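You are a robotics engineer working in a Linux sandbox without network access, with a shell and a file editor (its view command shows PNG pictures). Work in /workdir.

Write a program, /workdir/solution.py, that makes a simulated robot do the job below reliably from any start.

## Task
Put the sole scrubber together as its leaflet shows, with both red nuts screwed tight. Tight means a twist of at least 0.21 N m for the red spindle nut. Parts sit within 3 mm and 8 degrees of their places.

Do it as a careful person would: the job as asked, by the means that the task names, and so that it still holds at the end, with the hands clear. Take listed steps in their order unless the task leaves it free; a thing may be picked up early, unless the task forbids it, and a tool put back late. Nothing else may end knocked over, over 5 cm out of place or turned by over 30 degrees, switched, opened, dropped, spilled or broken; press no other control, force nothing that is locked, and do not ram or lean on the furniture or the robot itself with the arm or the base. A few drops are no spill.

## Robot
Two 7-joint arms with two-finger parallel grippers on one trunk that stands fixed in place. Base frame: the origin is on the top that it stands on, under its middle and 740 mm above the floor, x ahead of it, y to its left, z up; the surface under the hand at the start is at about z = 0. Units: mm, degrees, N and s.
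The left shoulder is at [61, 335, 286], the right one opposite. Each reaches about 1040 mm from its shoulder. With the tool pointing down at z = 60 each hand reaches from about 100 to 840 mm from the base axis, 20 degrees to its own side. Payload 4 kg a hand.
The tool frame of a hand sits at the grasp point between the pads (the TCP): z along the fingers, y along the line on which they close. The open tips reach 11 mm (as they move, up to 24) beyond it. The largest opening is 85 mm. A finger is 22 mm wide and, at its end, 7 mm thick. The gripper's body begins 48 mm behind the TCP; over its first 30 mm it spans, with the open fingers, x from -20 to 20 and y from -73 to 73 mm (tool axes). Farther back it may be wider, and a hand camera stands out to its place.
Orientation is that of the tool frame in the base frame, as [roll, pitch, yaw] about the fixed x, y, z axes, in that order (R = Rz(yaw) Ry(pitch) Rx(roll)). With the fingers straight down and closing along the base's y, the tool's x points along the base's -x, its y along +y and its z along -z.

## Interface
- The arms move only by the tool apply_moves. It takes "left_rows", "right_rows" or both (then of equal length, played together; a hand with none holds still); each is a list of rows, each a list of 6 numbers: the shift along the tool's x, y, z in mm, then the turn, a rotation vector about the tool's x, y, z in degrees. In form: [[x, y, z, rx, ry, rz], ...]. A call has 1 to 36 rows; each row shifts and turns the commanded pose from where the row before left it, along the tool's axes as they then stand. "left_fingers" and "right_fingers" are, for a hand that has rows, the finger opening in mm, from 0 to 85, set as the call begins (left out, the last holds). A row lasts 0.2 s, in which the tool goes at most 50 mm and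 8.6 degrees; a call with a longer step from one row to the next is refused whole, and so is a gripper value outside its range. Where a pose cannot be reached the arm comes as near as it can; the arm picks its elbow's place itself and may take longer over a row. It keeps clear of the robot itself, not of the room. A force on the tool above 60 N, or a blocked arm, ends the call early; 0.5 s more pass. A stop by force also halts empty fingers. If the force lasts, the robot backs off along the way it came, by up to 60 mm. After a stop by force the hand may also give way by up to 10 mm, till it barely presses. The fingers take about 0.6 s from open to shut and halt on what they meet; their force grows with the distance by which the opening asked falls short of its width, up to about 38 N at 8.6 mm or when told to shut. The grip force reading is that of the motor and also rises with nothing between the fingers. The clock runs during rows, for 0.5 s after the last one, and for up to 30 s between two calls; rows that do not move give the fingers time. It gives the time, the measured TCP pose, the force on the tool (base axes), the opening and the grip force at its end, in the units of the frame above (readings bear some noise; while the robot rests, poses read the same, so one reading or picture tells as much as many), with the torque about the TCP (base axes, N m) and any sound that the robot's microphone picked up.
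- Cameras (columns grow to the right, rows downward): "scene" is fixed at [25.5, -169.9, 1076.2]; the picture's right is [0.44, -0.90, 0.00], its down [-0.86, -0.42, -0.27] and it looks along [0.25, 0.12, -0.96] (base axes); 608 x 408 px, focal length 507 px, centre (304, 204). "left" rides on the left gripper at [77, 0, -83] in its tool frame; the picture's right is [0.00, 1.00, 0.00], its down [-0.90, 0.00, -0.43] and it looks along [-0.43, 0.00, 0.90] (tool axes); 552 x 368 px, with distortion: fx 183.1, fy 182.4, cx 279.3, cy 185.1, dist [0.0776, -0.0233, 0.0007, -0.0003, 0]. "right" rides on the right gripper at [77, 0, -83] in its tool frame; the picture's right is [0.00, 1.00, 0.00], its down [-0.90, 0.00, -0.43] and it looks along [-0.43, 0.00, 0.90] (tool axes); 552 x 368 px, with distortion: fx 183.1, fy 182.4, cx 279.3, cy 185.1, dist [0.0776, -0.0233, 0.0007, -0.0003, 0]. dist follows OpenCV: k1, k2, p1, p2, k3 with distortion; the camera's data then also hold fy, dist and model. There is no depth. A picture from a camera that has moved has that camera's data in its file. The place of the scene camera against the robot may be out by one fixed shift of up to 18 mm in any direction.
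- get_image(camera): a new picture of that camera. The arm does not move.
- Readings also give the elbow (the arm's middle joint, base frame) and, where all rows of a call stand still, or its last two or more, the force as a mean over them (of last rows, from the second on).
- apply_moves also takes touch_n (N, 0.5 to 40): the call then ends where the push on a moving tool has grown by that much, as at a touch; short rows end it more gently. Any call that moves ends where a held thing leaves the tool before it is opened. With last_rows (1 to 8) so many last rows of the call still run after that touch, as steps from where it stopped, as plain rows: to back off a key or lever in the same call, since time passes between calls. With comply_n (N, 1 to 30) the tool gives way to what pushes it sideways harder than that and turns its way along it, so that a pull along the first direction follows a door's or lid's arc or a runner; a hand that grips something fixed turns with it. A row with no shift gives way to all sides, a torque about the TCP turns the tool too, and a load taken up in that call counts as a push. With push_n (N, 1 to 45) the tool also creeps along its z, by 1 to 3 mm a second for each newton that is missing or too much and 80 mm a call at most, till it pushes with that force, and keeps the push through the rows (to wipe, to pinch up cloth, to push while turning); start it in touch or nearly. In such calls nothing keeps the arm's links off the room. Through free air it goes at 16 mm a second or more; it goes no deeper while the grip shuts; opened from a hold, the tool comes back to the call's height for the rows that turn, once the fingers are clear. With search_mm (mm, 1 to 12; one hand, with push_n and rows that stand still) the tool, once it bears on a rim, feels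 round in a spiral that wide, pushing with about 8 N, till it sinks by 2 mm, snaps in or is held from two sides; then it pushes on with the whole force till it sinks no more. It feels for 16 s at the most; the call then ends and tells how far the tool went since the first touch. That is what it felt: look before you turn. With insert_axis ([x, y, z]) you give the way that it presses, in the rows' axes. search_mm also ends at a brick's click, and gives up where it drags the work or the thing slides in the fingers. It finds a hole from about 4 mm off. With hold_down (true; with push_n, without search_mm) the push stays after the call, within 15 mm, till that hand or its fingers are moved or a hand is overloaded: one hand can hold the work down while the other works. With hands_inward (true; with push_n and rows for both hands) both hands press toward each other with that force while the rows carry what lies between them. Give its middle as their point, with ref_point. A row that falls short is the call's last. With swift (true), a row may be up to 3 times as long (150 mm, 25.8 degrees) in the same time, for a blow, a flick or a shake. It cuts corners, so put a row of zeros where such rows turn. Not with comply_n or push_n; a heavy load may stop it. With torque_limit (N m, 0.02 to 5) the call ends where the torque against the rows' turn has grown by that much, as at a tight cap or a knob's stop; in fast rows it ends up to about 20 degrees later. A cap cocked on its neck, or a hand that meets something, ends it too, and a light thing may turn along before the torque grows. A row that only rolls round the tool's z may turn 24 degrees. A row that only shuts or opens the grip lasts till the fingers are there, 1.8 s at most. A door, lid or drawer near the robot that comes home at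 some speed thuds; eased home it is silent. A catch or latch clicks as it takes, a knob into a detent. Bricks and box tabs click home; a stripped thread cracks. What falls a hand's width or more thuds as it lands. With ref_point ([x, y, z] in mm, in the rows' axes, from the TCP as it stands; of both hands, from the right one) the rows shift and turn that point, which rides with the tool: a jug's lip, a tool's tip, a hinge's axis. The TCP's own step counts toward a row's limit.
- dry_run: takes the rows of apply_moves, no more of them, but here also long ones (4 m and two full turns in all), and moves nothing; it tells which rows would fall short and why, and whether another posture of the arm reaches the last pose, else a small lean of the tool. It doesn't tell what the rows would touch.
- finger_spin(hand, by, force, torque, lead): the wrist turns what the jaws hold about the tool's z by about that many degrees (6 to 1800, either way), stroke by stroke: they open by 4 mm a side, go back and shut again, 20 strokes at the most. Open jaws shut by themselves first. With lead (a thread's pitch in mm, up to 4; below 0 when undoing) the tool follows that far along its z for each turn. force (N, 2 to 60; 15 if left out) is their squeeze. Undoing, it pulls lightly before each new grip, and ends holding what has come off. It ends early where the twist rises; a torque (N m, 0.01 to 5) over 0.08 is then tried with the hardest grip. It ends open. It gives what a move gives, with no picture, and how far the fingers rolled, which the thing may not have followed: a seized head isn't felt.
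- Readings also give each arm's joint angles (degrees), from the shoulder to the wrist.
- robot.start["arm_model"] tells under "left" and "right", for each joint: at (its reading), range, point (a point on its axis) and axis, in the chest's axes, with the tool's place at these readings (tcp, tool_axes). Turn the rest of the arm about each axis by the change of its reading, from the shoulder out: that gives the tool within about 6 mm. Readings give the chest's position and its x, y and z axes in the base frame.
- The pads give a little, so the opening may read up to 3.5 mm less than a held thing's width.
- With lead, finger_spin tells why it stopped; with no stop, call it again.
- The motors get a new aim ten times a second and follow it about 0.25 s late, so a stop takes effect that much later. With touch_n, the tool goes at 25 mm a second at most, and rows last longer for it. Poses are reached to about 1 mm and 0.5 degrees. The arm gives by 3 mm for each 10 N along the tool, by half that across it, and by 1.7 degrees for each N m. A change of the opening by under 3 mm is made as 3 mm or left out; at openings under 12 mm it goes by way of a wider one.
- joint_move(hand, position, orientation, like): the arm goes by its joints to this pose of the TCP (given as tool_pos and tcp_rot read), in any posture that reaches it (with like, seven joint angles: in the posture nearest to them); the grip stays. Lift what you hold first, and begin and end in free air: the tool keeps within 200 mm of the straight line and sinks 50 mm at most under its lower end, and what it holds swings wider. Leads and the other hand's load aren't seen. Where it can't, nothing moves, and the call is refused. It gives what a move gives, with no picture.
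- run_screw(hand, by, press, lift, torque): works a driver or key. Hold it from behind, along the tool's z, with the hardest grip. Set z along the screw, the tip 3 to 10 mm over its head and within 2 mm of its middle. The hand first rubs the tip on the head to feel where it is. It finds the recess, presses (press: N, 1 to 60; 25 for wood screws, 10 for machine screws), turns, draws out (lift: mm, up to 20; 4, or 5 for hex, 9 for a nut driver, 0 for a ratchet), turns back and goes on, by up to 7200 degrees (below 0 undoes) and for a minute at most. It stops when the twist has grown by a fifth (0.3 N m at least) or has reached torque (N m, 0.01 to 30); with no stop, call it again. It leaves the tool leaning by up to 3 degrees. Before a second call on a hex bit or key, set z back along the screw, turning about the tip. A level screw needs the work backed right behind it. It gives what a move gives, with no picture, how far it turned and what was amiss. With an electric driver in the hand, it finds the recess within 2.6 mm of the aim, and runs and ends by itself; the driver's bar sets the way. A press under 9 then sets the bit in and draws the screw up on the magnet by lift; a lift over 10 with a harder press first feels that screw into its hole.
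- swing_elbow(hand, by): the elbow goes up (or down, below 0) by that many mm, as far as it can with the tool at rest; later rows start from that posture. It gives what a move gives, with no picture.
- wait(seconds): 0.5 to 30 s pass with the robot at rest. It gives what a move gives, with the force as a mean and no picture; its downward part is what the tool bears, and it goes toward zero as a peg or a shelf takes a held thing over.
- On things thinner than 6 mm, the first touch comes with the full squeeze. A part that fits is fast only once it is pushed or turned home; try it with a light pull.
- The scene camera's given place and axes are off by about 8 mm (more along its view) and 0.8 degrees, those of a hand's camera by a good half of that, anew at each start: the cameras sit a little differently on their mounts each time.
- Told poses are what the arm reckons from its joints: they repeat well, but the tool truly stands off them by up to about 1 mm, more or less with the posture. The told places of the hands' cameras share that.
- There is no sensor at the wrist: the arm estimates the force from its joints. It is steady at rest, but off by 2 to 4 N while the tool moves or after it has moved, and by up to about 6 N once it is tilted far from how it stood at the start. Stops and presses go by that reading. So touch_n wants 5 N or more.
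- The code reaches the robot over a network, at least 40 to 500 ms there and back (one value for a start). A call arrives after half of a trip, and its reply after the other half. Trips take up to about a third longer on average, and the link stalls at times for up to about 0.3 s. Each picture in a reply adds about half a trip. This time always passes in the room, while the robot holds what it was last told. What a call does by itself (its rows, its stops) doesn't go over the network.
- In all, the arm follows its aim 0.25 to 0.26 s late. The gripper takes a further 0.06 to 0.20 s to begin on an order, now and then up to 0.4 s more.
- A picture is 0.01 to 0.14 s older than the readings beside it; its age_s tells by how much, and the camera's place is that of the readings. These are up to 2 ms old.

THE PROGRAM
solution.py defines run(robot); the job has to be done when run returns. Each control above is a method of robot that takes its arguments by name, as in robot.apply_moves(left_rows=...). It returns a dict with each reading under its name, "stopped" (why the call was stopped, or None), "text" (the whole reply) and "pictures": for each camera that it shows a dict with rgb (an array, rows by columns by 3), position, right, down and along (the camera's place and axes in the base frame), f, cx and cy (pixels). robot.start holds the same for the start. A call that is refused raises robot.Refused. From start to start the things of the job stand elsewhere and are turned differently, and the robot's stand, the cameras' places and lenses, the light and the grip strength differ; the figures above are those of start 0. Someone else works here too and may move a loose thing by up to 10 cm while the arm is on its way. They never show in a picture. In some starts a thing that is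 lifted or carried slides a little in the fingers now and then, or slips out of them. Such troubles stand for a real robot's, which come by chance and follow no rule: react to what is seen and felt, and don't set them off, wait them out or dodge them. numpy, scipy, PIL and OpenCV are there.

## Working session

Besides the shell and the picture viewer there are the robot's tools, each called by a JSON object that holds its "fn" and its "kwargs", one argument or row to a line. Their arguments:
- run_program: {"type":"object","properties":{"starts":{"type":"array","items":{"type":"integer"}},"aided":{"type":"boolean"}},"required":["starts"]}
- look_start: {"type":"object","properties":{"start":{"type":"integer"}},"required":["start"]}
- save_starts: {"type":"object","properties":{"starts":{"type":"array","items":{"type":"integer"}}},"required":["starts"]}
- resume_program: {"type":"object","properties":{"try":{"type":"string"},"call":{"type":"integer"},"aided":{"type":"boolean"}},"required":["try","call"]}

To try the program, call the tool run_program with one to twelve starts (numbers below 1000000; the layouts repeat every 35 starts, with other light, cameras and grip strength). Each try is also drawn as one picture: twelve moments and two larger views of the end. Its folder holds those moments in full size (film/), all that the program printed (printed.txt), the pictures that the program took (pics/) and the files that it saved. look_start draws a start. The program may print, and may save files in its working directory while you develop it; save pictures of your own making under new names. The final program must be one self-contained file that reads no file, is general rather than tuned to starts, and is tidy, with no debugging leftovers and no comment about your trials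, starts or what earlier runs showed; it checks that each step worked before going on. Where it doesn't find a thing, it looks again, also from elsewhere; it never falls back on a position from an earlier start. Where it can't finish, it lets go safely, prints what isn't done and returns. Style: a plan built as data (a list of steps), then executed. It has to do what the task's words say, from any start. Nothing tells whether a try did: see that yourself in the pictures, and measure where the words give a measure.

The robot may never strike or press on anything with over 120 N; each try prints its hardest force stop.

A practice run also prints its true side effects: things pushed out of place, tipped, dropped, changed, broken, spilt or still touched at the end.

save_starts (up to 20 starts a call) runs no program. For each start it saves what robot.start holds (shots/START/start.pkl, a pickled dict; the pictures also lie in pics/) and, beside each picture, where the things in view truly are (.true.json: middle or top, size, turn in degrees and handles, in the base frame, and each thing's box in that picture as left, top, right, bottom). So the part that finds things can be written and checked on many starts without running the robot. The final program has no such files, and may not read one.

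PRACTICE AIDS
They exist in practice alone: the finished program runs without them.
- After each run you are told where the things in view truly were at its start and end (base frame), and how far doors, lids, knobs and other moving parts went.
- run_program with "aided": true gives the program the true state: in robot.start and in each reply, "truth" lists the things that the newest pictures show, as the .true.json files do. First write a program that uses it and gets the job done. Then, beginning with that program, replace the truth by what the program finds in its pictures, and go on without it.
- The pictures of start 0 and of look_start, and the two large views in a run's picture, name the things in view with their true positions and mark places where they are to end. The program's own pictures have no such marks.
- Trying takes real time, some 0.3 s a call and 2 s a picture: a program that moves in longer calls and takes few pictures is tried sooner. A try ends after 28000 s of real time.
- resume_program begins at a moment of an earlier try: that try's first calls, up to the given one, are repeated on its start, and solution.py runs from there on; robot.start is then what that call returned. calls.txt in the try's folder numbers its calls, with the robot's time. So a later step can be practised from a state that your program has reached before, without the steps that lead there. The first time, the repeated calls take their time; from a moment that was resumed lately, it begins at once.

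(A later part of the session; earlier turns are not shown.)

```bash
cd /workdir; cat src/g_plan.py
```

```text
# ---------------------------------------------------------------- choosing grasps and ways

PARK = np.array([0.0, -10, 0, 40, 0, 50, 90])
LEANS = range(-40, 61, 10)
NEAR = 50.0  # from where the hand has its last look at a part
HOVER_Z = 180.0  # of a part's foot over the housing
LOWEST_ON_SPINDLE = 75.0  # any lower and the spindle's pin would meet the palm
DETOUR = 30.0  # the cost of a move that only takes a part to a handier place
SPARE, RELEASE = 16.0, 11.0  # how much wider than a part the fingers come down on it, and leave it


def tip_reach(opening):
    """How far the fingertips stand beyond the TCP."""
    return np.interp(opening, [10, 30, 40, 50, 55, 65, 75, 85], [24.5, 23.7, 22.6, 21.1, 20.1, 17.8, 14.8, 11.0])


@cache
def hand_balls(opening):
    """Balls that cover the hand: rows of x, y, z in the tool's axes and radius."""
    tip, half = tip_reach(opening), opening / 2
    knuckle = [np.interp(opening, [0, 50, 85], values) for values in ([55, 61, 62], [-64, -76, -87])]
    finger = np.array([(x, half + 3.5, tip - 3.5, 3.5) for x in (-7.5, 0, 7.5)]
                      + [(x, half + out, tip - back, out) for x in (-5, 5) for out, back in ((6, 19), (8, 36))]
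                      + [(x, y, z, 11) for x in (-6, 6) for y, z in np.linspace((half + 15, tip - 50), knuckle, 4)]
                      + [(0, 0.6 * half + 8, -52, 20), (0, 30, -88, 24), (56, 11, -146, 18), (56, 32, -146, 18)])
    body = ([(0, 0, -68, 21), (-41, 0, -95, 19), (-41, 0, -110, 19), (82, 0, -99, 21), (55, 0, -116, 11)]
            + [(0, 0, -z, 42 if z < 220 else 47) for z in range(120, 320, 30)])
    return np.r_[finger, finger * [1, -1, 1, 1], body]


def load_balls(load):
    """Balls that cover the hand together with the edges of its load."""
    hull = load.hold.inverse()(load.part.kind.hull)
    points = hull[::2] if load.part.kind.round else np.array([(a + b) / 2 for a, b in product(hull, hull)])
    return np.r_[hand_balls(load.width), np.c_[points, np.ones(len(points))]]


def clearance(arm, postures, balls, solids):
    """For each posture, the least gap between the solids or the bench and the arm with these balls on its tool."""
    points = []
    for joints in postures:
        elbow, wrist, tool = arm.links(joints)
        points.append(np.r_[tool(balls[:, :3]), np.linspace(wrist, elbow, 7), np.linspace(elbow, arm.shoulder, 9)[:5]])
    points, radii = np.array(points), np.r_[balls[:, 3], np.full(12, 50.0)]
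    over_bench = np.where(radii > 10, points[..., 2], np.inf)  # the fingers may come near it
    links = np.arange(len(radii)) >= len(balls)
    return (np.min([over_bench] + [solid.distance(points) - solid.berth * links for solid in solids], 0) - radii).min(1)


def room(arm, tools, balls, solids):
    """The clearance along a row of tool poses; far below zero if the arm can't follow them smoothly."""
    postures = arm.follow(tools)
    return clearance(arm, postures, balls, solids).min() if postures else -999.0


def awkwardness(arm, tool):
    """Grows where the wrist is nearly straight, turned over or near the end of its spin."""
    joints = arm.posture(tool)
    if joints is None:
        return 999.0
    roll, tip, spin = np.abs(joints[4:])
    return max(30 - tip, 0) / 5 + max(roll - 60, 0) / 25 + (spin / 150) ** 4


def lowering(kind, seat, hold):
    """Tool poses on the way from over the housing down to where a part is let go."""
    lowest = max(seat.p[2], LOWEST_ON_SPINDLE * kind.round)
    return [seat.shifted(UP * (z - seat.p[2])) * hold for z in np.linspace(HOVER_Z, lowest, 4)]


def descent(tool):
    return [tool.shifted(UP * above) for above in (150, 110, 70, 35, 0)]


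def approach(tool, last=NEAR, shift=UP * 100):
    """Poses from free air to a tool pose: down by this shift, then a last stretch along the fingers."""
    near = tool.shifted(-last * tool.R[:, 2])
    return [near.shifted(by) for by in (shift + UP * (NEAR - last), shift * [1, 1, 0] + UP * 25)] + [near, tool]


def finely(tools):
    """The same way with two more poses on each stretch."""
    return [Pose(p, a.R) for a, b in zip(tools, tools[1:]) for p in np.linspace(a.p, b.p, 4)[:3]] + tools[-1:]


def best_of(options, cost, merit, cap, floor=-150.0):
    """The option whose capped merit less its cost is highest, and that score; None if all are under the floor."""
    best, top = None, floor
    for price, option in sorted(((cost(option), option) for option in options), key=lambda pair: pair[0]):
        if cap - price <= top:
            break
        score = min(merit(option), cap) - price
        if score > top:
            best, top = option, score
    return best, top


def best_approach(arm, tool, balls, solids, last):
    """The approach to a tool pose that slants off what is near, and leaves the most room."""
    def merit(shift):
        postures = arm.follow(finely(approach(tool, last, shift)))
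        if not postures:
            return -999.0
        gaps = clearance(arm, postures, balls, solids)
        return min(gaps[:4].min(), 18) + 0.3 * min(gaps[0], 40) + 3 * min(gaps.min() - min(gaps[-1], 6), 0)

    shifts = [shift for top in (100, 160) for shift in [UP * top, *circle(25, top, 8)[0], *circle(50, top, 8)[0]]]
    best = best_of(shifts, lambda shift: 0.05 * np.hypot(*shift[:2]) + 0.02 * shift[2], merit, 30)[0]
    return approach(tool, last, shifts[0] if best is None else best)


@dataclass(eq=False)
class Part:
    name: str
    pose: Pose = None  # None while it isn't known where the part is
    mounted: bool = False
    tries: list = field(default_factory=list)  # the grasps that were tried on it
    lost_at: np.ndarray = None  # where it went missing, till it has been looked for

    def lose(self, place):
        self.pose, self.mounted, self.lost_at = None, False, place

    @property
    def kind(self):
        return KINDS[self.name]

    @property
    def ready(self):
        """Whether it stands upright on the bench."""
        return self.pose.upright and self.pose.p[2] < 2

    def pinches(self):
        """The ways to close the pads on it: along which of its own axes (None for any level line), and the hand's yaw."""
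        up = np.abs(self.pose.R[2]).argmax()
        if up == 2 and self.kind.round:
            return [(None, yaw) for yaw in range(0, 360, 5)]
        return [(axis, np.degrees(np.arctan2(*self.pose.R[1::-1, axis])) + side)
                for axis, side in product((1, 2), (-90, 90)) if axis != up]


def quarter_turns(axes):
    """How many quarter turns between the pads stand a part with these axes upright."""
    return 0 if axes[2, 2] > 0.7 else 1 if abs(axes[2, 0]) > 0.7 else 2


@dataclass
class Grasp:
    hand: Hand
    part: Part
    axis: int
    yaw: float
    lean: float
    spare: float

    @property
    def width(self):
        return self.part.kind.height if self.axis == 2 else self.part.kind.width

    @property
    def opening(self):
        return self.width + self.spare

    def tool(self):
        """The tool's pose with the pads on the part."""
        part, kind, pose = self.part, self.part.kind, self.part.pose
        closing = turn("z", self.yaw)[:, 1]
        if self.axis:
            closing = pose.R[:, self.axis] * np.sign(pose.R[:, self.axis] @ closing)
        ahead = unit(np.cross(closing, UP))
        axes = np.c_[ahead, closing, np.cross(ahead, closing)] @ pointing_down(0, self.lean)
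        tip = tip_reach(self.width)
        pinch = axes @ [-4 * np.clip(self.lean / 20, -1, 1), 0, tip - 6]
        drop = -tip * axes[2, 2] + 11 * abs(axes[2, 0]) + (self.width / 2 + 5) * abs(axes[2, 1])
        middle = pose([0, 0, kind.height / 2 if self.axis == 2 else max(kind.height / 2, kind.floor + 2)])
        floor = pose(kind.hull)[:, 2].min() + (kind.floor if part.ready else 1.5)
        tips = floor if part.ready else max(floor, middle[2] - 13)
        return Pose(np.array([middle[0] - pinch[0], middle[1] - pinch[1], tips + drop]), axes)

    def load(self):
        hold = self.part.pose.inverse() * self.tool()
        if not self.axis and not self.part.kind.period:  # it has no front, so its y may be counted along the pads
            hold = Pose.flat(0, 0, 0, np.degrees(np.arctan2(*hold.R[:2, 1]))) * hold
        return Load(self.part, hold, self.width)

    def likeness(self, other):
        unlike = abs(wrap(other.yaw - self.yaw)) / 40 + abs(other.lean - self.lean) / 20 + abs(other.spare - self.spare) / 8
        return np.exp(-unlike) * (other.hand is self.hand)

    def cost(self):
        """Prefer an upright and wide open hand, a short reach, the arm at work already, and no repeat of a failure."""
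        repeats = sum(3 + 7 * self.likeness(other) for other in self.part.tries)
        offset, tool = self.part.pose.p - self.hand.arm.shoulder, self.tool()
        return (0.15 * abs(self.lean) + 0.15 * max(-self.lean, 0) + 0.6 * (SPARE - self.spare)
                + 0.006 * np.hypot(*offset[:2]) + repeats + 1.0 * self.hand.parked + awkwardness(self.hand.arm, tool))


class Bench:
    """What is known of the bench: the housing as each arm reckons it, the parts, and all else as solids."""

    def __init__(self, hands):
        self.hands, self.housing, self.others = hands, {}, []
        self.parts = [Part(name) for action, name, _ in PLAN if action == "mount"]

    def loose(self, name=None):
        return [part for part in self.parts if part.pose and not part.mounted and name in (None, part.name)]

    def solids(self, hand, without=None, axis=None):
        """All that this hand has to keep off, but for one part or what stands on one upright axis."""
        housing = self.housing[hand.name]
        things = [part_solid(part.kind, part.pose) for part in self.parts if part.pose and part is not without]
        things += [Solid.column(housing([0, side * SPINDLE_Y, 0]), 7, PIN_Z) for side in (-1, 1)]
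        things = [solid for solid in things if axis is None or np.hypot(*(solid.middle - axis)[:2]) > 6]
        bases = [ArmBase(other.arm, 330 if other is hand else 750) for other in self.hands]
        trunk = [Solid.column(np.zeros(2), 62, 135), Solid.column(np.zeros(2), 36, 1100)]
        return things + bases + trunk + [Solid.box(housing, HOUSING_HALF, FRAME_Z)] + self.others

    def stack(self, side):
        """The parts on one spindle, from the bottom up."""
        axis = self.housing[HANDS[0]]([0, side * SPINDLE_Y, 0])
        return sorted((part for part in self.parts if part.mounted and np.hypot(*(part.pose.p - axis)[:2]) < 6),
                      key=lambda part: part.pose.p[2])

    def seat(self, hand, name, side):
        """Where the next part of this name goes."""
        housing = self.housing[hand.name]
        if not KINDS[name].round:
            return housing * Pose.flat(0, side * SLOT_Y, DECK_Z)
        top = COLLAR_Z + sum(part.kind.height for part in self.stack(side))
        return housing * Pose.flat(0, side * SPINDLE_Y, THREAD_Z if name == "nut" else top)

    def seating(self, hand, load, side):
        """The best of the turns in which a load fits its seat, and its score."""
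        kind, seat = load.part.kind, self.seat(hand, load.part.name, side)
        balls, solids = hand_balls(kind.width + RELEASE), self.solids(hand, load.part, seat.p)
        return best_of([seat * Pose.flat(0, 0, 0, yaw) for yaw in np.arange(0, 360, kind.period or 30)],
                       lambda pose: awkwardness(hand.arm, pose * load.hold),
                       lambda pose: room(hand.arm, lowering(kind, pose, load.hold), balls, solids), 6, floor=-20)

    def laying(self, hand, load, foresight=False):
        """The best pose in which to set a load down on a free patch, if possible nearer to upright, and its score.

        With foresight, the pose also has to allow the next quarter turn.
        """
        part, balls, solids = load.part, hand_balls(min(load.width + RELEASE, 85)), self.solids(hand, load.part)
        spots = level_grid(np.arange(160, 560, 40), np.arange(-440, 441, 40), 0.0).reshape(-1, 3)
        spare = np.min([solid.distance(spots) for solid in solids], 0) - np.hypot(*part.kind.half)
        worth = np.minimum(spare, 60) - 0.03 * np.linalg.norm(spots - part.pose.p, axis=1)
        best_spots, turns, options = [], quarter_turns(part.pose.R), []
        for index in np.argsort(-worth):
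            if spare[index] > 10 and all(np.linalg.norm(spots[index] - spots[other]) > 70 for other in best_spots):
                best_spots.append(index)
        for rest in part.kind.rests:
            _, tilt, down = rest[2] @ load.hold.R
            if quarter_turns(rest) <= turns and abs(tilt) < 0.3 and down < -0.3:
                for index, yaw in product(best_spots[:10], range(0, 360, 30)):
                    hull = part.kind.hull @ (turn("z", yaw) @ rest).T
                    pose = Pose(spots[index] - [*hull.mean(0)[:2], hull[:, 2].min()], turn("z", yaw) @ rest)
                    options.append((pose, 0.05 * (worth.max() - worth[index]) + DETOUR * (quarter_turns(rest) == turns > 0)))

        def merit(option):
            gap = room(hand.arm, descent(option[0] * load.hold), balls, solids) - 8
            if gap < -10 or not foresight or option[0].upright:
                return gap if gap >= -10 else -999.0
            held_at, part.pose = part.pose, option[0]
            then = self.choose_grasp([part], 0)[1]
            part.pose = held_at
            return min(gap, max(then + 10, -30))

        best, score = best_of(options, lambda option: option[1] + awkwardness(hand.arm, option[0] * load.hold), merit, 6)
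        return best and best[0], score

    def choose_grasp(self, parts, side):
        """The one of these parts, the arm and the grasp with the most room at both ends, and its score."""
        options = [Grasp(hand, part, axis, yaw, lean, spare)
                   for part, hand, lean, spare in product(parts, self.hands, LEANS, (SPARE, SPARE / 2))
                   for axis, yaw in part.pinches()]
        solids = {(hand, part): self.solids(hand, part) for part, hand in product(parts, self.hands)}

        def merit(grasp):
            hand, part = grasp.hand, grasp.part
            gap = room(hand.arm, finely(approach(grasp.tool())), hand_balls(grasp.opening), solids[hand, part])
            if gap < -15:
                return -999.0
            pose, then = self.seating(hand, grasp.load(), side) if part.ready else (None, 0)
            if not pose:
                pose, then = self.laying(hand, grasp.load())
                then -= DETOUR * part.ready
            return min(gap, 14) + 2 * min(gap - 4, 0) + min(then - 5, 0) if pose else -999.0

        return best_of(options, Grasp.cost, merit, 14)

    def route(self, hand, goal):
        """Postures by which the arm swings to a goal posture with room to spare."""
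        if not self.others:  # the survey keeps high above the bench
            return [goal]
        arm, start = hand.arm, hand.joints
        balls = load_balls(hand.load) if hand.load else hand_balls(round(hand.width))
        solids = self.solids(hand, hand.load and hand.load.part)

        def beside(joints):
            shifts = [UP * 70, UP * 160, *circle(110, 90, 8)[0]]
            return [via for via in (arm.posture(arm.links(joints)[2].shifted(by)) for by in shifts) if via is not None]

        def merit(way):
            legs = [np.linspace(a, b, 2 + int(np.abs(b - a).max() / 4)) for a, b in zip([start] + way, way)]
            return clearance(arm, np.concatenate(legs), balls, solids).min()

        ends = min(*clearance(arm, [start, goal], balls, solids), 30)
        ways = [[goal]] + [[via, goal] for joints in (start, goal, (start + goal) / 2) for via in beside(joints)]
        ways += [[first, second, goal] for first, second in product(beside(start), beside(goal))]
        way = best_of(ways, lambda option: 3 * len(option), merit, ends - 2)[0]
        if not way or merit(way) < min(ends - 4, 14):
            raise Setback("there is no free way for the arm")
        return way
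```

```bash
cd /workdir; cat src/h_job.py; cat dev/hooks.py dev/rec.py dev/x_drop.py dev/ds.py
```

```text
# ---------------------------------------------------------------- the job

SURVEY = [  # x, y (outward), z, yaw (outward), lean: views that cover an arm's half of the bench
    (420, 200, 300, 10, 0), (520, 300, 320, 20, -10), (480, 290, 280, 90, -15), (310, 290, 270, 95, -20),
    (330, 300, 270, 165, -20), (340, 150, 270, 180, 0), (210, 90, 270, 180, -10), (250, 100, 270, 265, -15)]
ROUND_THE_HOUSING = [  # ahead, aside, z, yaw: views for the calibration
    (35, 0, 235, 270), (30, -60, 205, 180), (30, 60, 205, 180), (35, 0, 235, 90), (30, 60, 205, 5), (30, -60, 205, 5)]
SEARCH_PLACES = np.array(list(product((230.0, 500.0), (0.0, -300.0, 300.0), [0.0])))  # they cover the bench
PECKS = {  # for round parts and others: shifts along a part's x and y, and turns, tried where it doesn't go in
    True: [(0, 0, 0), (1, 0, 0), (-1, 0, 0), (0, 1, 0), (0, -1, 0), (0, 0, 6), (0, 0, -6), (1.2, 1.2, 0),
           (-1.2, 1.2, 0), (-1.2, -1.2, 0), (1.2, -1.2, 0), (0, 0, 12), (0, 0, -12)],
    False: [(0, 0, 0), (1, 0, 0), (-1, 0, 0), (0, 1, 0), (0, -1, 0), (2, 0, 0), (-2, 0, 0), (1, 1, 0), (-1, 1, 0),
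            (-1, -1, 0), (1, -1, 0), (0, 0, 1.2), (0, 0, -1.2), (3, 0, 0), (-3, 0, 0)]}
# Strokes on a nut: the angle, the angle per row, and the twist (N m) at which the stroke ends.
RUN = (150.0, 15.0, 0.3)  # runs it down; the twist is the 0.21 asked for and a margin for the arm's estimate
PROOF = (30.0, 3.0, 0.3)  # tries whether it is tight; the estimate is steadier in a slow turn
PULL_UP = (150.0, 15.0, 0.7)  # takes it on as far as even a weak grip can
ATTEMPTS = 12


def area(middle, reach):
    """The x and y of the cells of a map round a place."""
    return [np.arange(centre - half, centre + half, CELL) for centre, half in zip(middle, np.broadcast_to(reach, 2))]


class Job:
    def __init__(self, robot):
        self.hands = [Hand(robot, name) for name in HANDS]
        self.bench = Bench(self.hands)

    # ---- moving about

    def park(self, hand):
        if not hand.parked:
            hand.rise()
            for joints in self.bench.route(hand, PARK):
                hand.swing(joints)
            hand.parked = True

    def travel(self, hand, tools):
        """Swing the hand through free air to the first of these poses, ready to go on down through the others."""
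        postures = hand.arm.follow(tools)
        if not postures:
            raise Setback("a pose is out of reach")
        hand.rise()
        for other in self.hands:
            if other is not hand:
                self.park(other)
        for joints in self.bench.route(hand, postures[0]):
            hand.swing(joints)
        if tools[1:] and not hand.can_follow(tools[1:]):
            raise Setback("the arm can't go down there")
        hand.trail = tools[:-1]

    def tour(self, hand, tools):
        """Pictures from those of the poses that the hand gets to."""
        views = []
        for tool in tools:
            with suppress(Setback):
                self.travel(hand, [tool])
                views.append(hand.look())
        return views

    def nearest_hand(self, place):
        return min(self.hands, key=lambda hand: np.linalg.norm(hand.arm.shoulder - place) + 150 * hand.parked)

    # ---- looking

    def overview(self, hand, lift=0):
        side = SIDE[hand.name]
        return self.tour(hand, [Pose(np.array([x, side * y, z + lift]), pointing_down(side * yaw, lean))
                                for x, y, z, yaw, lean in SURVEY])

    def circle_housing(self, hand, housing):
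        side = SIDE[hand.name]
        return self.tour(hand, [Pose((housing * Pose.flat(0, 0, 0, side * yaw))([ahead, side * aside, z]),
                                     pointing_down(housing.yaw + side * yaw)) for ahead, aside, z, yaw in ROUND_THE_HOUSING])

    def look_round(self, place):
        """Pictures of a place from several sides."""
        hand = self.nearest_hand(place)
        solids, tools = self.bench.solids(hand), []
        for quarter in range(0, 360, 90):
            options = [Pose(turn("z", quarter + yaw) @ [-back, 0, z] + place * [1, 1, 0], pointing_down(quarter + yaw, lean))
                       for z, lean, back, yaw in product((200, 260), (0, -20, 20), (-30, 40, 120), (0, -30, 30))]
            tools += [tool for tool in options if room(hand.arm, [tool], hand_balls(85), solids) > 25][:1]
        hand.rise()
        hand.grip(85)
        return self.tour(hand, tools)

    def survey(self):
        """Calibrate both cameras, and find the housing, the parts and all that is in the way."""
        bench, views, housing = self.bench, [], None
        for hand in self.hands:
            wide = self.overview(hand)
            hand.eye.balance(wide)
            housing = housing or spot_housing(wide) or spot_housing(self.overview(hand, lift=60))
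            if not housing:
                raise Setback("the housing was not found")
            close = self.circle_housing(hand, housing)
            housing, misfit = calibrate(close, housing) if len(close) > 3 else (None, np.inf)
            if misfit > 0.7:
                raise Setback("the views of the housing do not agree")
            bench.housing[hand.name] = housing
            views += wide + close
        self.update(views, *area((380, 0), (400, 620)))
        bench.others = map_bench(views, bench.solids(self.hands[0]))

    def update(self, views, xs, ys):
        """Bring the places of the loose parts in an area up to date; true if any lies elsewhere than thought."""
        bench, news, changed = self.bench, [], False
        fixed = bench.others + [Solid.box(bench.housing[HANDS[0]], HOUSING_HALF, FRAME_Z)]
        unseen = [part for part in bench.parts if not part.mounted]
        for name, rough in spot_parts(views, xs, ys):
            pose = min(solid.distance(rough.p) for solid in fixed) > -8 and sight(views, name, rough)
            same = [part for part in bench.loose(name) if pose and np.linalg.norm(part.pose.p - pose.p) < 15]
            unseen = [part for part in unseen if part not in same]
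            if pose and not same:
                news.append((name, pose))

        def may_be_at(part, pose):
            if not part.pose:
                return len(views) > 1
            return (np.linalg.norm(part.pose.p - pose.p) < 140 and showing(views, part.pose(part.kind.middle))
                    and not sight(views, part.name, part.pose))

        for name, pose in news:
            part = next((part for part in unseen if part.name == name and may_be_at(part, pose)), None)
            if part:
                part.pose, part.tries, changed = pose, [], True
                unseen.remove(part)
        return changed

    def search(self, part):
        """Look for a part, however it lies: round the place where it went missing, then farther off."""
        last, part.lost_at = part.lost_at, None
        places = SEARCH_PLACES if last is None else [last, *sorted(SEARCH_PLACES, key=lambda p: np.linalg.norm(p - last))]
        for place in places:
            views, solids = self.look_round(place), self.bench.solids(self.hands[0])
            part.pose = spot_lost(views, part.name, *area(place, 240), solids) if views else None
            if part.pose and not part.ready:
                near = self.look_round(part.pose.p)
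                part.pose = near and spot_lost(near, part.name, *area(part.pose.p, 80), solids) or part.pose
            if part.pose:
                self.update(views, *area(place, 240))
                return

    # ---- handling

    def confirm(self, grasp, close):
        """Measure the part from where the hand is, and make sure that nothing round it has been moved."""
        part, view = grasp.part, grasp.hand.look()
        pose = sight([view], part.name, part.pose) if close or view.shows(part.pose(part.kind.hull)).all() else part.pose
        if not pose:
            part.lose(part.pose.p)
            raise Setback(f"the {part.name} was not seen where it lay")
        planned, part.pose = grasp.tool(), pose
        if np.abs(planned.step_to(grasp.tool())).max() > 8:
            part.tries = []
            raise Setback(f"the {part.name} has been moved")
        if self.update([view], *area(pose.p, 160)):
            raise Setback("a part has been moved")
        return pose

    @staticmethod
    def take(grasp):
        """Shut the fingers on the part, and see how it sits between them."""
        hand, part, load = grasp.hand, grasp.part, grasp.load()
        hand.grip(0)
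        if not hand.holds(load.width):
            hand.grip(grasp.opening)
            part.lose(part.pose.p)
            raise Setback(f"the fingers did not close well on the {part.name}")
        pose, closing = hand.tool * load.hold.inverse(), hand.tool.R[:, 1]
        if part.ready and part.kind.round:
            seen, support = measure([hand.look()], part.name, part.pose)
            if support > SEEN and abs(closing @ (seen.p - pose.p)) < 1.5:
                part.pose = seen
        if part.ready:  # the pads have brought it to their middle, and squared it unless it is round
            centred = part.pose.p + closing * (closing @ (pose.p - part.pose.p))
            pose = Pose.flat(*centred[:2], 0, (part.pose if part.kind.round else pose).yaw)
        part.pose, hand.load = pose, Load(part, pose.inverse() * hand.tool, load.width)

    def pick(self, grasp):
        """Take a part and lift it into free air."""
        hand, part = grasp.hand, grasp.part
        opening, solids = grasp.opening, self.bench.solids(hand, part)
        part.tries.append(grasp)
        hand.grip(opening)
        self.travel(hand, best_approach(hand.arm, grasp.tool(), hand_balls(opening), solids, NEAR))
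        hand.grip(85)
        sightings = [part.pose, self.confirm(grasp, close=False)]
        for tool in hand.trail[1:]:
            hand.move(tool, opening=opening, touch_n=12)
        sightings.append(self.confirm(grasp, close=True))
        if not part.kind.round:  # nothing will centre it lengthwise, so go by the middle one of the sightings
            length = part.pose.R[:, 0]
            part.pose = part.pose.shifted(length * np.median([length @ (pose.p - part.pose.p) for pose in sightings]))
        if not hand.slide(grasp.tool(), step=5, touch_n=8) and np.linalg.norm(hand.tool.p - grasp.tool().p) > 5:
            raise Setback(f"the fingers met something on their way to the {part.name}")
        self.take(grasp)
        hand.trail = best_approach(hand.arm, hand.aim, load_balls(hand.load), solids, 12)[:-1]
        hand.rise()

    def set_down(self, hand):
        """Lay what the hand holds on a free patch of the bench, or else back where it lay."""
        part = hand.load.part
        pose = self.bench.laying(hand, hand.load, foresight=True)[0] or part.pose
        tool = pose * hand.load.hold
        self.travel(hand, descent(tool))
        hand.move(tool.shifted(UP * 20), touch_n=10)
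        hand.slide(tool.shifted(UP * -4), step=2, touch_n=6)
        hand.let_go()
        part.pose, part.tries = pose, []
        hand.rise()

    @staticmethod
    def insert(hand, seat):
        """Lower the load into its seat, feeling round where it lands on an edge, and let it go."""
        def tool(z, peck):
            return seat * Pose.flat(peck[0], peck[1], z - seat.p[2], peck[2]) * load.hold

        load, kind = hand.load, hand.load.part.kind
        rim, aside = (PIN_Z, 8) if kind.round else (FRAME_Z, 3)
        ledge = SHOULDER_Z if kind.period == 90 else rim  # the lowest edge on which it may catch
        lowest = max(seat.p[2], LOWEST_ON_SPINDLE * kind.round)

        # Setting it on the rim first levels it, and tells how far it has slid down in the fingers.
        beside = [*aside * load.hold.R[:2, 1], 0]
        hand.move(tool(rim + 14, beside), touch_n=12)
        hand.slide(tool(rim - 5, beside), step=1.5, touch_n=6 if kind.round else 9)
        load.hold = load.hold.shifted(UP * max(hand.foot - rim, -1))

        for peck in PECKS[kind.round]:
            hand.move(tool(hand.foot + 4, peck), touch_n=15)
            hand.slide(tool(lowest - 3 * (lowest == seat.p[2]), peck), step=1.0 + kind.round, touch_n=5 + kind.round)
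            if hand.foot < min(lowest + 9, ledge - 1.5):
                return hand.let_go()
        raise Setback("the part does not go into its seat")

    def fetch(self, name, side):
        """Pick up a part of this name; one that has fallen over is first stood upright. Returns the hand."""
        for _ in range(4):
            for part in self.bench.parts:
                if not part.pose and (part.lost_at is not None or part.name == name and not self.bench.loose(name)):
                    self.search(part)
            grasp = self.bench.choose_grasp(self.bench.loose(name), side)[0]
            if not grasp:
                raise Setback(f"no {name} was found within reach")
            ready = grasp.part.ready
            self.pick(grasp)
            if ready:
                return grasp.hand
            self.set_down(grasp.hand)
        raise Setback(f"the {name} does not stand upright")

    def mount(self, name, side):
        """Put a part of this name in its seat, unless one that is missing is seen to have got there."""
        part = next((part for part in self.bench.parts if part.name == name and not part.pose), None)
        seat = self.bench.seat(self.hands[0], name, side)
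        if not part or not on_seat(self.look_round(seat.p), name, seat):
            hand = self.fetch(name, side)
            part, seat = hand.load.part, self.bench.seating(hand, hand.load, side)[0]
            if not seat:
                raise Setback(f"the {name} can't be set in as it is held")
            self.travel(hand, lowering(part.kind, seat, hand.load.hold))
            del hand.trail[1:]
            self.insert(hand, seat)
            part.lose(seat.p)
            hand.rise()
            if not on_seat([hand.look()], name, seat):
                raise Setback(f"the {name} is not in its seat")
        part.pose, part.mounted = seat, True

    def tighten(self, name, side):
        """Run the nut down stroke by stroke, until it lies on the stack and bears the twist again and again."""
        if self.bench.stack(side)[-1].name != name:
            self.mount(name, side)
        *_, below, nut = self.bench.stack(side)
        hand, top = self.nearest_hand(nut.pose.p), below.pose.p[2] + below.kind.height
        home = self.bench.housing[hand.name] * Pose.flat(0, side * SPINDLE_Y, top)
        x, y, _ = home.p - hand.arm.shoulder
        tool = Pose(home([0, 0, 3 + tip_reach(nut.width)]), pointing_down(np.degrees(np.arctan2(y, x)) + 180))
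        start = tool.nudged([0, 0, 0, 0, 0, -RUN[0] / 2])
        self.travel(hand, [tool.shifted(UP * 55), tool])
        hand.grip(nut.width + SPARE)
        hand.move(tool, step=5, touch_n=8)
        tight = False
        with suppress(Slip):
            tight = any(hand.stroke(start, *RUN) and sum(hand.stroke(start, *PROOF) for _ in range(4)) >= 3
                        for _ in range(24))
            for _ in range(6 * tight):
                hand.stroke(start, *PULL_UP)
        hand.rise()
        if not (tight and (on_seat([hand.look()], name, home) or on_seat(self.look_round(home.p), name, home))):
            nut.lose(home.p)
            raise Setback("the nut does not come tight on its stack")
        nut.pose = home

    def recover(self):
        """Get into free air, and lay down what is still held."""
        for hand in self.hands:
            hand.rise()
            if hand.load:
                self.set_down(hand)

    def attempt(self, action, *details):
        """Carry out one step, anew after each setback; returns what kept it from being done, if anything."""
        trouble = None
        for _ in range(ATTEMPTS):
            try:
                self.recover()
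                return getattr(self, action)(*details)
            except Setback as setback:
                trouble = setback
        return trouble


def run(robot):
    job = Job(robot)
    steps = [("survey",)] + PLAN
    for index, step in enumerate(steps):
        trouble = job.attempt(*step)
        if trouble:
            print(f"Stopped, as {trouble}. Not done: {steps[index:]}")
            break
    else:
        print("The sole scrubber is put together and both nuts are tight.")
    for hand in job.hands:
        job.attempt("park", hand)


# ---- dev hooks
import pickle as _pk, os as _os, sys as _sys, json as _js, io as _io
def _kindof(n):
    for k,v in {'black brush':'black ring','blue brush':'blue ring','white brush':'white ring','flange':'flange','nut':'nut','guard':'guard','sole brush':'brush'}.items():
        if k in n: return v
def _near(name,p):
    c=[t for t in REC.truth if _kindof(t['name'])==name]
    if not c: return None
    t=min(c,key=lambda t:np.linalg.norm(np.array(t['centre'])-p)); return t['centre'],t['yaw'],t['tilt']
def _wrapm(cls,name,pre=None,post=None):
    f=getattr(cls,name); static=isinstance(cls.__dict__[name],staticmethod)
    def g(*a,**k):
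        if pre: pre(*a,**k)
        try: r=f(*a,**k)
        except Setback as e:
            if not getattr(e,'told',0): e.told=1; dbg(f'!! #{REC.n} t={REC.clock} SETBACK in {name}:',e)
            raise
        if post: post(r,*a,**k)
        return r
    setattr(cls,name,staticmethod(g) if static else g)
def _wrapf(name,post):
    f=globals()[name]
    def g(*a,**k):
        r=f(*a,**k); post(r,*a,**k); return r
    globals()[name]=g
class _Pk(_pk.Pickler):
    def persistent_id(s,o):
        if o is REC: return 'REC'
        if isinstance(o,type) and globals().get(o.__name__) is o and o.__module__==Job.__module__: return 'cls:'+o.__name__
class _Up(_pk.Unpickler):
    def persistent_load(s,i): return REC if i=='REC' else globals()[i[4:]]
def _save(job):
    _os.makedirs('jobs',exist_ok=True)
    with open(f'jobs/{REC.n}.pkl','wb') as f: _Pk(f).dump((job,REC.step))
_wrapm(Job,'attempt',lambda j,*a:setattr(REC,'step',REC.step+1))
_wrapm(Job,'mount',lambda j,n,s:dbg(f'== #{REC.n} t={REC.clock} mount',n,s))
_wrapm(Job,'tighten',lambda j,n,s:dbg(f'== #{REC.n} t={REC.clock} tighten',n,s))
_wrapm(Job,'recover',_save); _wrapm(Job,'travel')
_wrapm(Job,'search',lambda j,p:(setattr(REC,'last',p.lost_at),dbg(f'#{REC.n} search',p.name,p.lost_at)),lambda r,j,p:dbg(f'#{REC.n}  found',p.pose and (p.pose(p.kind.middle),p.pose.R[2],p.pose.R[:,0]),'truth',p.pose and _near(p.name,p.pose.p)))
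_wrapm(Job,'look_round',lambda j,p:dbg(f'#{REC.n} look_round',p))
_wrapf('on_seat',lambda r,v,n,s:r or dbg(f'!! #{REC.n} NOT ON SEAT',n,len(v)))
_wrapm(Job,'set_down',lambda j,h:dbg(f'#{REC.n} set_down'))
_wrapm(Job,'survey',None,lambda r,j:dbg('survey',{h:(P.p,round(P.yaw,2)) for h,P in j.bench.housing.items()},'missing',[p.name for p in j.bench.parts if not p.pose],'solids',len(j.bench.others)))
_wrapm(Job,'update',None,lambda r,j,v,*a:(r and len(v)<20) and dbg('update changed',[(p.name,p.pose and p.pose.p[:2].round()) for p in j.bench.parts if not p.mounted]))
_wrapm(Job,'pick',lambda j,g:dbg(f'pick {g.hand.name} {g.part.pose.p.round()} up {g.part.pose.R[2].round(1)} axis {g.axis} yaw {g.yaw%360:.0f} lean {g.lean} spare {g.spare} gap {room(g.hand.arm,finely(approach(g.tool())),hand_balls(g.opening),j.bench.solids(g.hand,g.part)):.1f}'))
_wrapm(Job,'take',None,lambda r,g:dbg(f'  held #{REC.n}',g.part.pose.p[:2],round(g.part.pose.yaw,1),'w',g.hand.width,'in tool',g.hand.load.hold.inverse().p,'truth',_near(g.part.name,g.part.pose.p)))
_wrapf('best_approach',lambda r,a,t,*x:np.hypot(*(r[0].p-r[2].p)[:2])>1 and dbg('  slant',r[0].p-r[2].p))
_wrapm(Job,'insert',lambda h,seat:(setattr(REC,'n0',REC.n),setattr(REC,'hz',h.load.hold.p[2]),setattr(REC,'load',h.load)),
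       lambda r,h,seat:dbg('  in: calls',REC.n-REC.n0,'foot %.1f slid %.1f'%(REC.foot,REC.load.hold.p[2]-REC.hz),'seat',seat.p,round(seat.yaw),'truth',_near(REC.name,seat.p)))
_wrapm(Hand,'let_go',lambda h:(setattr(REC,'foot',h.foot),setattr(REC,'name',h.load.part.name)))
_wrapm(Bench,'route',None,lambda r,b,h,g:len(r)>1 and dbg('  route',len(r)))
def _ny(h): return [(t['centre'][2],t['yaw']) for t in REC.truth if 'nut' in t['name'] and np.hypot(*(h.tool.p-t['centre'])[:2])<9]
_wrapm(Hand,'stroke',None,lambda r,h,t,a,*x:dbg('  stroke',a,r,'z',h.tool.p[2],'q3',h.joints[2],_ny(h)))
_wrapf('on_seat',lambda r,v,n,s:n=='nut' and v and dbg('  nut at','%.1f %.2f'%(lambda f:(f[0].p[2],f[1]))(Silhouettes(v,n).fit(s,RISE)),'want',s.p[2]))


# ---- dev recorder
import pickle as _pk, time as _tm, builtins as _bi, traceback as _tb
_LOG=open('log.txt','a',buffering=1)
def dbg(*a): _bi.print(*a,file=_LOG)
np.set_printoptions(precision=2,suppress=True,linewidth=220)
class _Rec:
    def __init__(s,robot):
        s._r=robot; s.Refused=robot.Refused; s.start=robot.start; s.f=open('rec.pkl','wb'); s.n=0; s.truth=[]; s.clock=0; s.step=-1; s._dump('start',{},robot.start)
    def _dump(s,name,kw,r):
        if isinstance(r,dict):
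            r=dict(r); r['pictures']={c:dict(P,rgb=cv2.imencode('.png',P['rgb'])[1]) for c,P in r.get('pictures',{}).items()}
            for c in ('left','right','scene'): r.pop(c,None)
            if r.get('truth'): s.truth=r['truth']
            s.clock=r.get('clock',s.clock)
        _pk.dump((name,kw,r),s.f); s.f.flush()
    def __getattr__(s,name):
        def call(**kw):
            s.n+=1
            try: r=getattr(s._r,name)(**kw)
            except s.Refused as e:
                dbg(f'#{s.n} REFUSED',name,e); s._dump(name,kw,str(e)); raise
            s._dump(name,kw,r)
            extra=[l for l in r['text'].split('\n') if any(k in l for k in ('sound','leant','heard','thud','crack','microphone'))]
            if (r.get('stopped') and 'as much as was asked' not in r['stopped'] and 'torque grew' not in r['stopped']) or extra: dbg(f'#{s.n} t={s.clock} {name} STOP',r.get('stopped'),extra)
            return r
        return call
_run=run
def _resume():
    """resume.json: list of saved job files; the one whose tool poses match robot.start is used."""
    for f in _js.load(open('/workdir/dev/resume.json')):
        job,step=_Up(open('/workdir/runs/'+f,'rb')).load()
        if all(np.linalg.norm(h.tool.p-REC.start[h.name+'_tool_pos'])<1.0 for h in job.hands): return job,step
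def run(robot):
    global REC, Job, PLAN
    REC=_Rec(robot)
    try:
        if robot.start['clock']<1: return _run(REC)
        job,step=_resume(); [p.tries.clear() for p in job.bench.parts]; REC.step=step-1; dbg('resumed at step',step)
        for s in ([('survey',)]+PLAN)[step:step+_js.load(open('/workdir/dev/resume_steps.json'))]:
            t=job.attempt(*s)
            if t: dbg('STOPPED',t); break
    except Exception:
        dbg(_tb.format_exc()); raise

# ---- experiment: let parts fall on purpose to practise the recovery
PLAN=[s for s in PLAN if s[0]=='mount']
_lower=Job.travel; _done=set()
def _travel(self,hand,tools):
    if hand.load and len(tools)==4 and REC.step not in _done:
        _done.add(REC.step)
        rng=np.random.default_rng(int(abs(hand.tool.p).sum()*1000))
        if rng.random()<0.6:
            hand.rise(); solids=self.bench.solids(hand,hand.load.part); balls=np.r_[load_balls(hand.load),hand_balls(85)]
            for _ in range(60):
                t=rng.random()**2; p=hand.tool.p*(1-t)+tools[0].p*t; p[2]=max(p[2],170)
                a=Pose(p,hand.tool.R).nudged([0,0,0,*rng.uniform(-25,25,2),0]); d=unit(tools[0].p-p+rng.normal(0,60,3))*[1,1,0]
                b=a.shifted(d*rng.uniform(20,130)).nudged([0,0,0,*rng.uniform(-15,15,2),0])
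                if room(hand.arm,[a,b],balls,solids)>20:
                    _lower(self,hand,[a]); dbg(f'#{REC.n} DROP',hand.load.part.name,a.p.round(),(b.p-a.p).round())
                    hand.slide(b,step=35,roll=8,opening=min(hand.load.width+20,85))
    return _lower(self,hand,tools)
Job.travel=_travel
_bail=Job.attempt
def _attempt(self,action,*d):
    t=_bail(self,action,*d)
    if t: dbg('FAILED',action,d,t)
    return t
Job.attempt=_attempt
import pickle,glob,time,sys,os
for f in sorted(glob.glob('/workdir/src/[a-h]_*.py')): exec(compile(open(f).read(),f,'exec'))
np.set_printoptions(precision=2,suppress=True,linewidth=200)
def dbg(*a): print(*a)
def toolpose(r,h): return Pose(np.array(r[h+'_tool_pos'],float),Rotation.from_euler('xyz',r[h+'_tcp_rot'],degrees=True).as_matrix())
def records(d):
    f=open(d+'/rec.pkl','rb')
    while True:
        try: n,kw,r=pickle.load(f)
        except EOFError: return
        if isinstance(r,dict):
            for P in r['pictures'].values(): P['rgb']=cv2.imdecode(P['rgb'],1)
        yield n,kw,r
def load(s,cal=True):
    d=sorted(glob.glob(f'/workdir/runs/01[23]_start{s}'))[-1]; views=[]; T={}
    for n,kw,r in records(d):
        if n=='start': st=r; eyes={h:Eye(r['pictures'][h],toolpose(r,h)) for h in HANDS}
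        if not isinstance(r,dict): continue
        if 'left_tool_pos' in r: last=r
        if n=='get_image':
            h=kw['camera']; v=View(eyes[h],r['pictures'][h]['rgb'],toolpose(last,h)); v.hand=h; v.tag='sur' if sum(x.hand==h for x in views)<8 else 'cal'; views.append(v)
        for t in r.get('truth',[]): T[(t['name'],tuple(t['centre']))]=t
    for h in eyes: eyes[h].balance([v for v in views if v.hand==h and v.tag=='sur'])
    H=None
    if cal:
        fn=f'/workdir/dev/cal{s}.pkl'
        if not os.path.exists(fn):
            H0=spot_housing(views[:8]); out={}
            for h in HANDS:
                H,e=calibrate([v for v in views if v.hand==h and v.tag=='cal'],H0); out[h]=(H.p,H.R,eyes[h].mount.p,eyes[h].mount.R)
            pickle.dump(out,open(fn,'wb'))
        out=pickle.load(open(fn,'rb'))
        for h in HANDS: eyes[h].mount=Pose(*out[h][2:]); H=Pose(*out[h][:2])
    return st,eyes,views,list(T.values()),H

def kindof(n):
    for k,v in {'black brush':'black ring','blue brush':'blue ring','white brush':'white ring','flange':'flange','nut':'nut','guard':'guard','sole brush':'brush'}.items():
        if k in n: return v

def truepose(t):
    k=kindof(t['name']); return Pose.flat(*t['centre'][:2],t['foot_top_z'][0],t['yaw']+(0 if KINDS[k].round else 90))

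class _Up(pickle.Unpickler):
    def persistent_load(s,i): return None if i=='REC' else globals()[i[4:]]
def loadjob(run,n=None):
    fs=sorted(int(f[:-4]) for f in os.listdir(f'/workdir/runs/{run}/jobs')); n=fs[1] if n is None else max(f for f in fs if f<=n)
    return _Up(open(f'/workdir/runs/{run}/jobs/{n}.pkl','rb')).load()[0]
def shots(run,job=None):
    """All pictures of a run as Views with .n .hand .width .grip .truth"""
    job=job or loadjob(run); eyes={h.name:h.eye for h in job.hands}; out=[]
    for i,(n,kw,r) in enumerate(records('/workdir/runs/'+run)):
        if not isinstance(r,dict): continue
        if 'left_tool_pos' in r: last=r
        if n=='get_image':
            h=kw['camera']; v=View(eyes[h],r['pictures'][h]['rgb'],toolpose(last,h)); v.n=i; v.hand=h; v.width=last[h+'_width']; v.grip=last[h+'_grasp_force']
            v.truth=[t for t in r.get('truth',[]) if kindof(t['name'])]; out.append(v)
    return job,out
def loadviews(fn):
    out=[]
    for e,d in pickle.load(open(fn,'rb')):
        eye=Eye.__new__(Eye); eye.__dict__=e; eye.mount=Pose(**e['mount']) if isinstance(e['mount'],dict) else e['mount']
        v=View(eye,d['rgb'],Pose(**d['tool'])); v.__dict__.update({k:x for k,x in d.items() if k not in('tool',)}); out.append(v)
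    return out
```

```bash
cd /workdir; for s in 52 35 45 51; do echo "#### $s"; grep -nE "DROP|FAILED|SETBACK|found|NOT ON" runs/036_start$s/log.txt | cut -c1-230 | tail -16; done
```

```text
#### 52
159:#758  found (array([ 396.3 , -115.51,   54.46]), array([0., 0., 1.]), array([ 0.18, -0.98,  0.  ])) truth ([396.0, -115.0, 58.0], -172.0, 12)
162:!! #769 t=2072.5 SETBACK in pick: the flange was not seen where it lay
165:!! #780 NOT ON SEAT flange 4
169:#800  found (array([ 396.02, -115.79,   56.59]), array([0., 0., 1.]), array([0.99, 0.14, 0.  ])) truth ([396.0, -115.0, 58.0], -172.0, 12)
182:#859 DROP guard [ 252. -225.  227.] [123.  -9.   0.]
184:!! #861 t=2323.7 SETBACK in mount: the guard has slipped out of the fingers
187:!! #874 NOT ON SEAT guard 4
191:#896  found (array([ 205.95, -178.27,    6.79]), array([ 0.  ,  0.99, -0.14]), array([-0.95, -0.31,  0.  ])) truth ([206.0, -177.0, 7.0], -72.0, 99)
209:#993 DROP guard [421. 103. 255.] [  3. -56.   0.]
211:!! #995 t=2691.1 SETBACK in mount: the guard has slipped out of the fingers
214:!! #1007 NOT ON SEAT guard 4
218:#1029  found (array([304.2 , 134.58,   6.79]), array([-0.  ,  0.99, -0.14]), array([-0.13, -0.99, -0.  ])) truth ([304.0, 135.0, 7.0], 173.0, 99)
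233:#1130 DROP nut [162. -49. 180.] [ 40. -23.   0.]
235:!! #1132 t=3055.8 SETBACK in mount: the nut has slipped out of the fingers
238:!! #1147 NOT ON SEAT nut 4
243:#1165  found (array([ 119.21, -312.67,   15.  ]), array([-1.,  0.,  0.]), array([ 0., -0., -1.])) truth ([120.0, -312.0, 15.0], 28.0, 90)
#### 35
180:!! #866 NOT ON SEAT blue ring 4
185:#896  found (array([523.93, 118.08,  29.02]), array([0., 0., 1.]), array([ 1.  , -0.03,  0.  ])) truth ([522.0, 124.0, 33.0], 10.0, 56)
187:!! #901 t=2875.2 SETBACK in pick: the blue ring was not seen where it lay
190:!! #911 NOT ON SEAT blue ring 4
195:#941  found (array([523.89, 118.68,  28.21]), array([0., 0., 1.]), array([ 1.  , -0.05,  0.  ])) truth ([522.0, 124.0, 33.0], 10.0, 56)
199:!! #951 t=3069.9 SETBACK in pick: the blue ring was not seen where it lay
202:!! #961 NOT ON SEAT blue ring 4
206:#983  found (array([525.11, 128.35,   9.  ]), array([0., 0., 1.]), array([-0.93,  0.36,  0.  ])) truth ([522.0, 124.0, 33.0], 10.0, 56)
208:!! #989 t=3218.8 SETBACK in pick: the blue ring was not seen where it lay
211:!! #998 NOT ON SEAT blue ring 4
216:#1032  found (array([524.98, 119.42,  26.63]), array([0., 0., 1.]), array([ 1.  , -0.03,  0.  ])) truth ([522.0, 124.0, 33.0], 10.0, 56)
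220:!! #1042 t=3410.1 SETBACK in pick: the blue ring was not seen where it lay
223:!! #1053 NOT ON SEAT blue ring 4
228:#1083  found (array([523.95, 119.19,  27.09]), array([0., 0., 1.]), array([ 1.  , -0.05,  0.  ])) truth ([522.0, 124.0, 33.0], 10.0, 56)
232:!! #1093 t=3607.2 SETBACK in pick: the blue ring was not seen where it lay
233:FAILED mount ('blue ring', 1) the blue ring was not seen where it lay
#### 45
113:!! #560 NOT ON SEAT blue ring 4
117:#580  found (array([521.19,  -9.54,   9.  ]), array([0., 0., 1.]), array([0.99, 0.12, 0.  ])) truth ([524.0, -9.0, 26.0], 41.0, 46)
119:!! #585 t=1684.4 SETBACK in pick: the blue ring was not seen where it lay
122:!! #596 NOT ON SEAT blue ring 4
126:#616  found (array([520.63,  -9.53,   9.  ]), array([0., 0., 1.]), array([-0.93, -0.38,  0.  ])) truth ([524.0, -9.0, 26.0], 41.0, 46)
128:!! #624 t=1831.2 SETBACK in pick: the blue ring was not seen where it lay
131:!! #634 NOT ON SEAT blue ring 4
135:#654  found (array([519.95, -10.17,   9.  ]), array([0., 0., 1.]), array([0.38, 0.93, 0.  ])) truth ([524.0, -9.0, 26.0], 41.0, 46)
137:!! #663 t=1978.8 SETBACK in pick: the blue ring was not seen where it lay
140:!! #674 NOT ON SEAT blue ring 4
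144:#694  found (array([520.03, -10.14,   9.  ]), array([0., 0., 1.]), array([-0.61,  0.79,  0.  ])) truth ([524.0, -9.0, 26.0], 41.0, 46)
146:!! #705 t=2122.3 SETBACK in pick: the blue ring was not seen where it lay
149:!! #717 NOT ON SEAT blue ring 4
153:#737  found (array([521.06,  -9.31,   9.  ]), array([0., 0., 1.]), array([-0.4 , -0.92,  0.  ])) truth ([524.0, -9.0, 26.0], 41.0, 46)
155:!! #745 t=2263.0 SETBACK in pick: the blue ring was not seen where it lay
156:FAILED mount ('blue ring', 1) the blue ring was not seen where it lay
#### 51
149:!! #743 NOT ON SEAT black ring 4
154:#775  found (array([301.01, 269.73,   9.  ]), array([0., 0., 1.]), array([-0.78, -0.63,  0.  ])) truth ([299.0, 270.0, 27.0], -83.0, 90)
156:!! #784 t=2474.9 SETBACK in pick: the black ring was not seen where it lay
159:!! #795 NOT ON SEAT black ring 4
166:#838  found (array([297.37, 265.9 ,  27.5 ]), array([-1.,  0.,  0.]), array([ 0.,  0., -1.])) truth ([299.0, 270.0, 27.0], -83.0, 90)
168:!! #847 t=2705.3 SETBACK in pick: the black ring was not seen where it lay
171:!! #858 NOT ON SEAT black ring 4
178:#901  found (array([297.26, 265.26,  27.5 ]), array([-1., -0.,  0.]), array([-0., -0., -1.])) truth ([299.0, 270.0, 27.0], -83.0, 90)
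180:!! #910 t=2934.5 SETBACK in pick: the black ring was not seen where it lay
183:!! #920 NOT ON SEAT black ring 4
190:#963  found (array([297.16, 265.58,  27.5 ]), array([-1.,  0.,  0.]), array([-0., -0., -1.])) truth ([299.0, 270.0, 27.0], -83.0, 90)
192:!! #968 t=3136.1 SETBACK in pick: the black ring was not seen where it lay
195:!! #980 NOT ON SEAT black ring 4
201:#1022  found (array([297.76, 265.74,  27.5 ]), array([-1., -0.,  0.]), array([-0., -0., -1.])) truth ([299.0, 270.0, 27.0], -83.0, 90)
203:!! #1027 t=3350.9 SETBACK in pick: the black ring was not seen where it lay
204:FAILED mount ('black ring', 1) the black ring was not seen where it lay
```

```bash
cd /workdir; for s in 42 47 49 54 41; do echo "#### $s"; grep -nE "DROP|FAILED|SETBACK|found|NOT ON" runs/036_start$s/log.txt | cut -c1-230 | tail -12; done; grep -c DROP runs/036_start*/log.txt
```

```text
#### 42
199:!! #1017 t=3126.6 SETBACK in pick: the blue ring was not seen where it lay
202:!! #1028 NOT ON SEAT blue ring 4
206:#1050  found (array([420.91, -40.51,  82.65]), array([0., 0., 1.]), array([ 0.82, -0.57,  0.  ])) truth ([428.0, -200.0, 92.0], 180.0, 0)
208:!! #1059 t=3280.7 SETBACK in pick: the blue ring was not seen where it lay
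211:!! #1070 NOT ON SEAT blue ring 4
220:#1137  found (array([252.32, -56.56,  27.5 ]), array([-1., -0.,  0.]), array([-0., -0., -1.])) truth ([428.0, -200.0, 92.0], 180.0, 0)
222:!! #1149 t=3575.3 SETBACK in pick: the blue ring was not seen where it lay
225:!! #1160 NOT ON SEAT blue ring 4
229:#1182  found (array([421.25, -40.67,  81.81]), array([0., 0., 1.]), array([0.99, 0.17, 0.  ])) truth ([428.0, -200.0, 92.0], 180.0, 0)
233:!! #1193 t=3724.6 SETBACK in pick: the tool did not arrive: it fell short
234:!! #1195 t=3727.4 SETBACK in recover: the blue ring has slipped out of the fingers
235:FAILED mount ('blue ring', 1) the blue ring has slipped out of the fingers
#### 47
232:!! #1078 t=2792.3 SETBACK in take: the fingers did not close well on the guard
233:!! #1079 t=2794.8 SETBACK in recover: the tool did not arrive: it fell short
236:!! #1090 NOT ON SEAT guard 4
240:#1110  found (array([313.55, -75.33,   6.79]), array([-0.  ,  0.99, -0.14]), array([-0., -1., -0.])) truth ([315.0, -75.0, 7.0], 0.0, 99)
242:!! #1111 t=2898.5 SETBACK in travel: a pose is out of reach
245:!! #1123 t=2924.8 SETBACK in take: the fingers did not close well on the guard
246:!! #1124 t=2927.2 SETBACK in recover: the tool did not arrive: it fell short
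249:!! #1135 NOT ON SEAT guard 4
253:#1155  found (array([313.4 , -75.34,   6.79]), array([-0.  ,  0.99, -0.14]), array([-0., -1., -0.])) truth ([315.0, -75.0, 7.0], 0.0, 99)
255:!! #1171 t=3066.3 SETBACK in take: the fingers did not close well on the guard
256:!! #1172 t=3068.7 SETBACK in recover: the tool did not arrive: it fell short
257:FAILED mount ('guard', 1) the tool did not arrive: it fell short
#### 49
33:#204  found (array([73.46, -5.33, 16.  ]), array([0., 0., 1.]), array([-0.1,  1. ,  0. ])) truth ([73.0, -6.0, 16.0], -177.0, 0)
34:!! #204 t=563.8 SETBACK in mount: no brush was found within reach
36:!! #204 t=563.8 SETBACK in mount: no brush was found within reach
38:!! #204 t=563.8 SETBACK in mount: no brush was found within reach
40:!! #204 t=563.8 SETBACK in mount: no brush was found within reach
42:!! #204 t=563.8 SETBACK in mount: no brush was found within reach
44:!! #204 t=563.8 SETBACK in mount: no brush was found within reach
46:!! #204 t=563.8 SETBACK in mount: no brush was found within reach
48:!! #204 t=563.8 SETBACK in mount: no brush was found within reach
50:!! #204 t=563.8 SETBACK in mount: no brush was found within reach
52:!! #204 t=563.8 SETBACK in mount: no brush was found within reach
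53:FAILED mount ('brush', 0) no brush was found within reach
#### 54
350:#1711  found None truth None
351:!! #1711 t=5334.5 SETBACK in mount: no white ring was found within reach
354:!! #1721 NOT ON SEAT white ring 4
366:#1798  found None truth None
367:!! #1798 t=5659.3 SETBACK in mount: no white ring was found within reach
370:!! #1808 NOT ON SEAT white ring 4
382:#1885  found None truth None
383:!! #1885 t=5981.4 SETBACK in mount: no white ring was found within reach
386:!! #1895 NOT ON SEAT white ring 4
398:#1972  found None truth None
399:!! #1972 t=6304.0 SETBACK in mount: no white ring was found within reach
400:FAILED mount ('white ring', 1) no white ring was found within reach
#### 41
313:#1529  found None truth None
314:!! #1529 t=4665.4 SETBACK in mount: no flange was found within reach
317:!! #1539 NOT ON SEAT flange 4
329:#1616  found None truth None
330:!! #1616 t=4989.0 SETBACK in mount: no flange was found within reach
333:!! #1626 NOT ON SEAT flange 4
345:#1703  found None truth None
346:!! #1703 t=5311.9 SETBACK in mount: no flange was found within reach
349:!! #1713 NOT ON SEAT flange 4
361:#1790  found None truth None
362:!! #1790 t=5635.8 SETBACK in mount: no flange was found within reach
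363:FAILED mount ('flange', 1) no flange was found within reach
runs/036_start35/log.txt:5
runs/036_start41/log.txt:6
runs/036_start42/log.txt:5
runs/036_start44/log.txt:7
runs/036_start45/log.txt:2
runs/036_start47/log.txt:9
runs/036_start49/log.txt:1
runs/036_start50/log.txt:9
runs/036_start51/log.txt:5
runs/036_start52/log.txt:10
runs/036_start53/log.txt:6
runs/036_start54/log.txt:7
```

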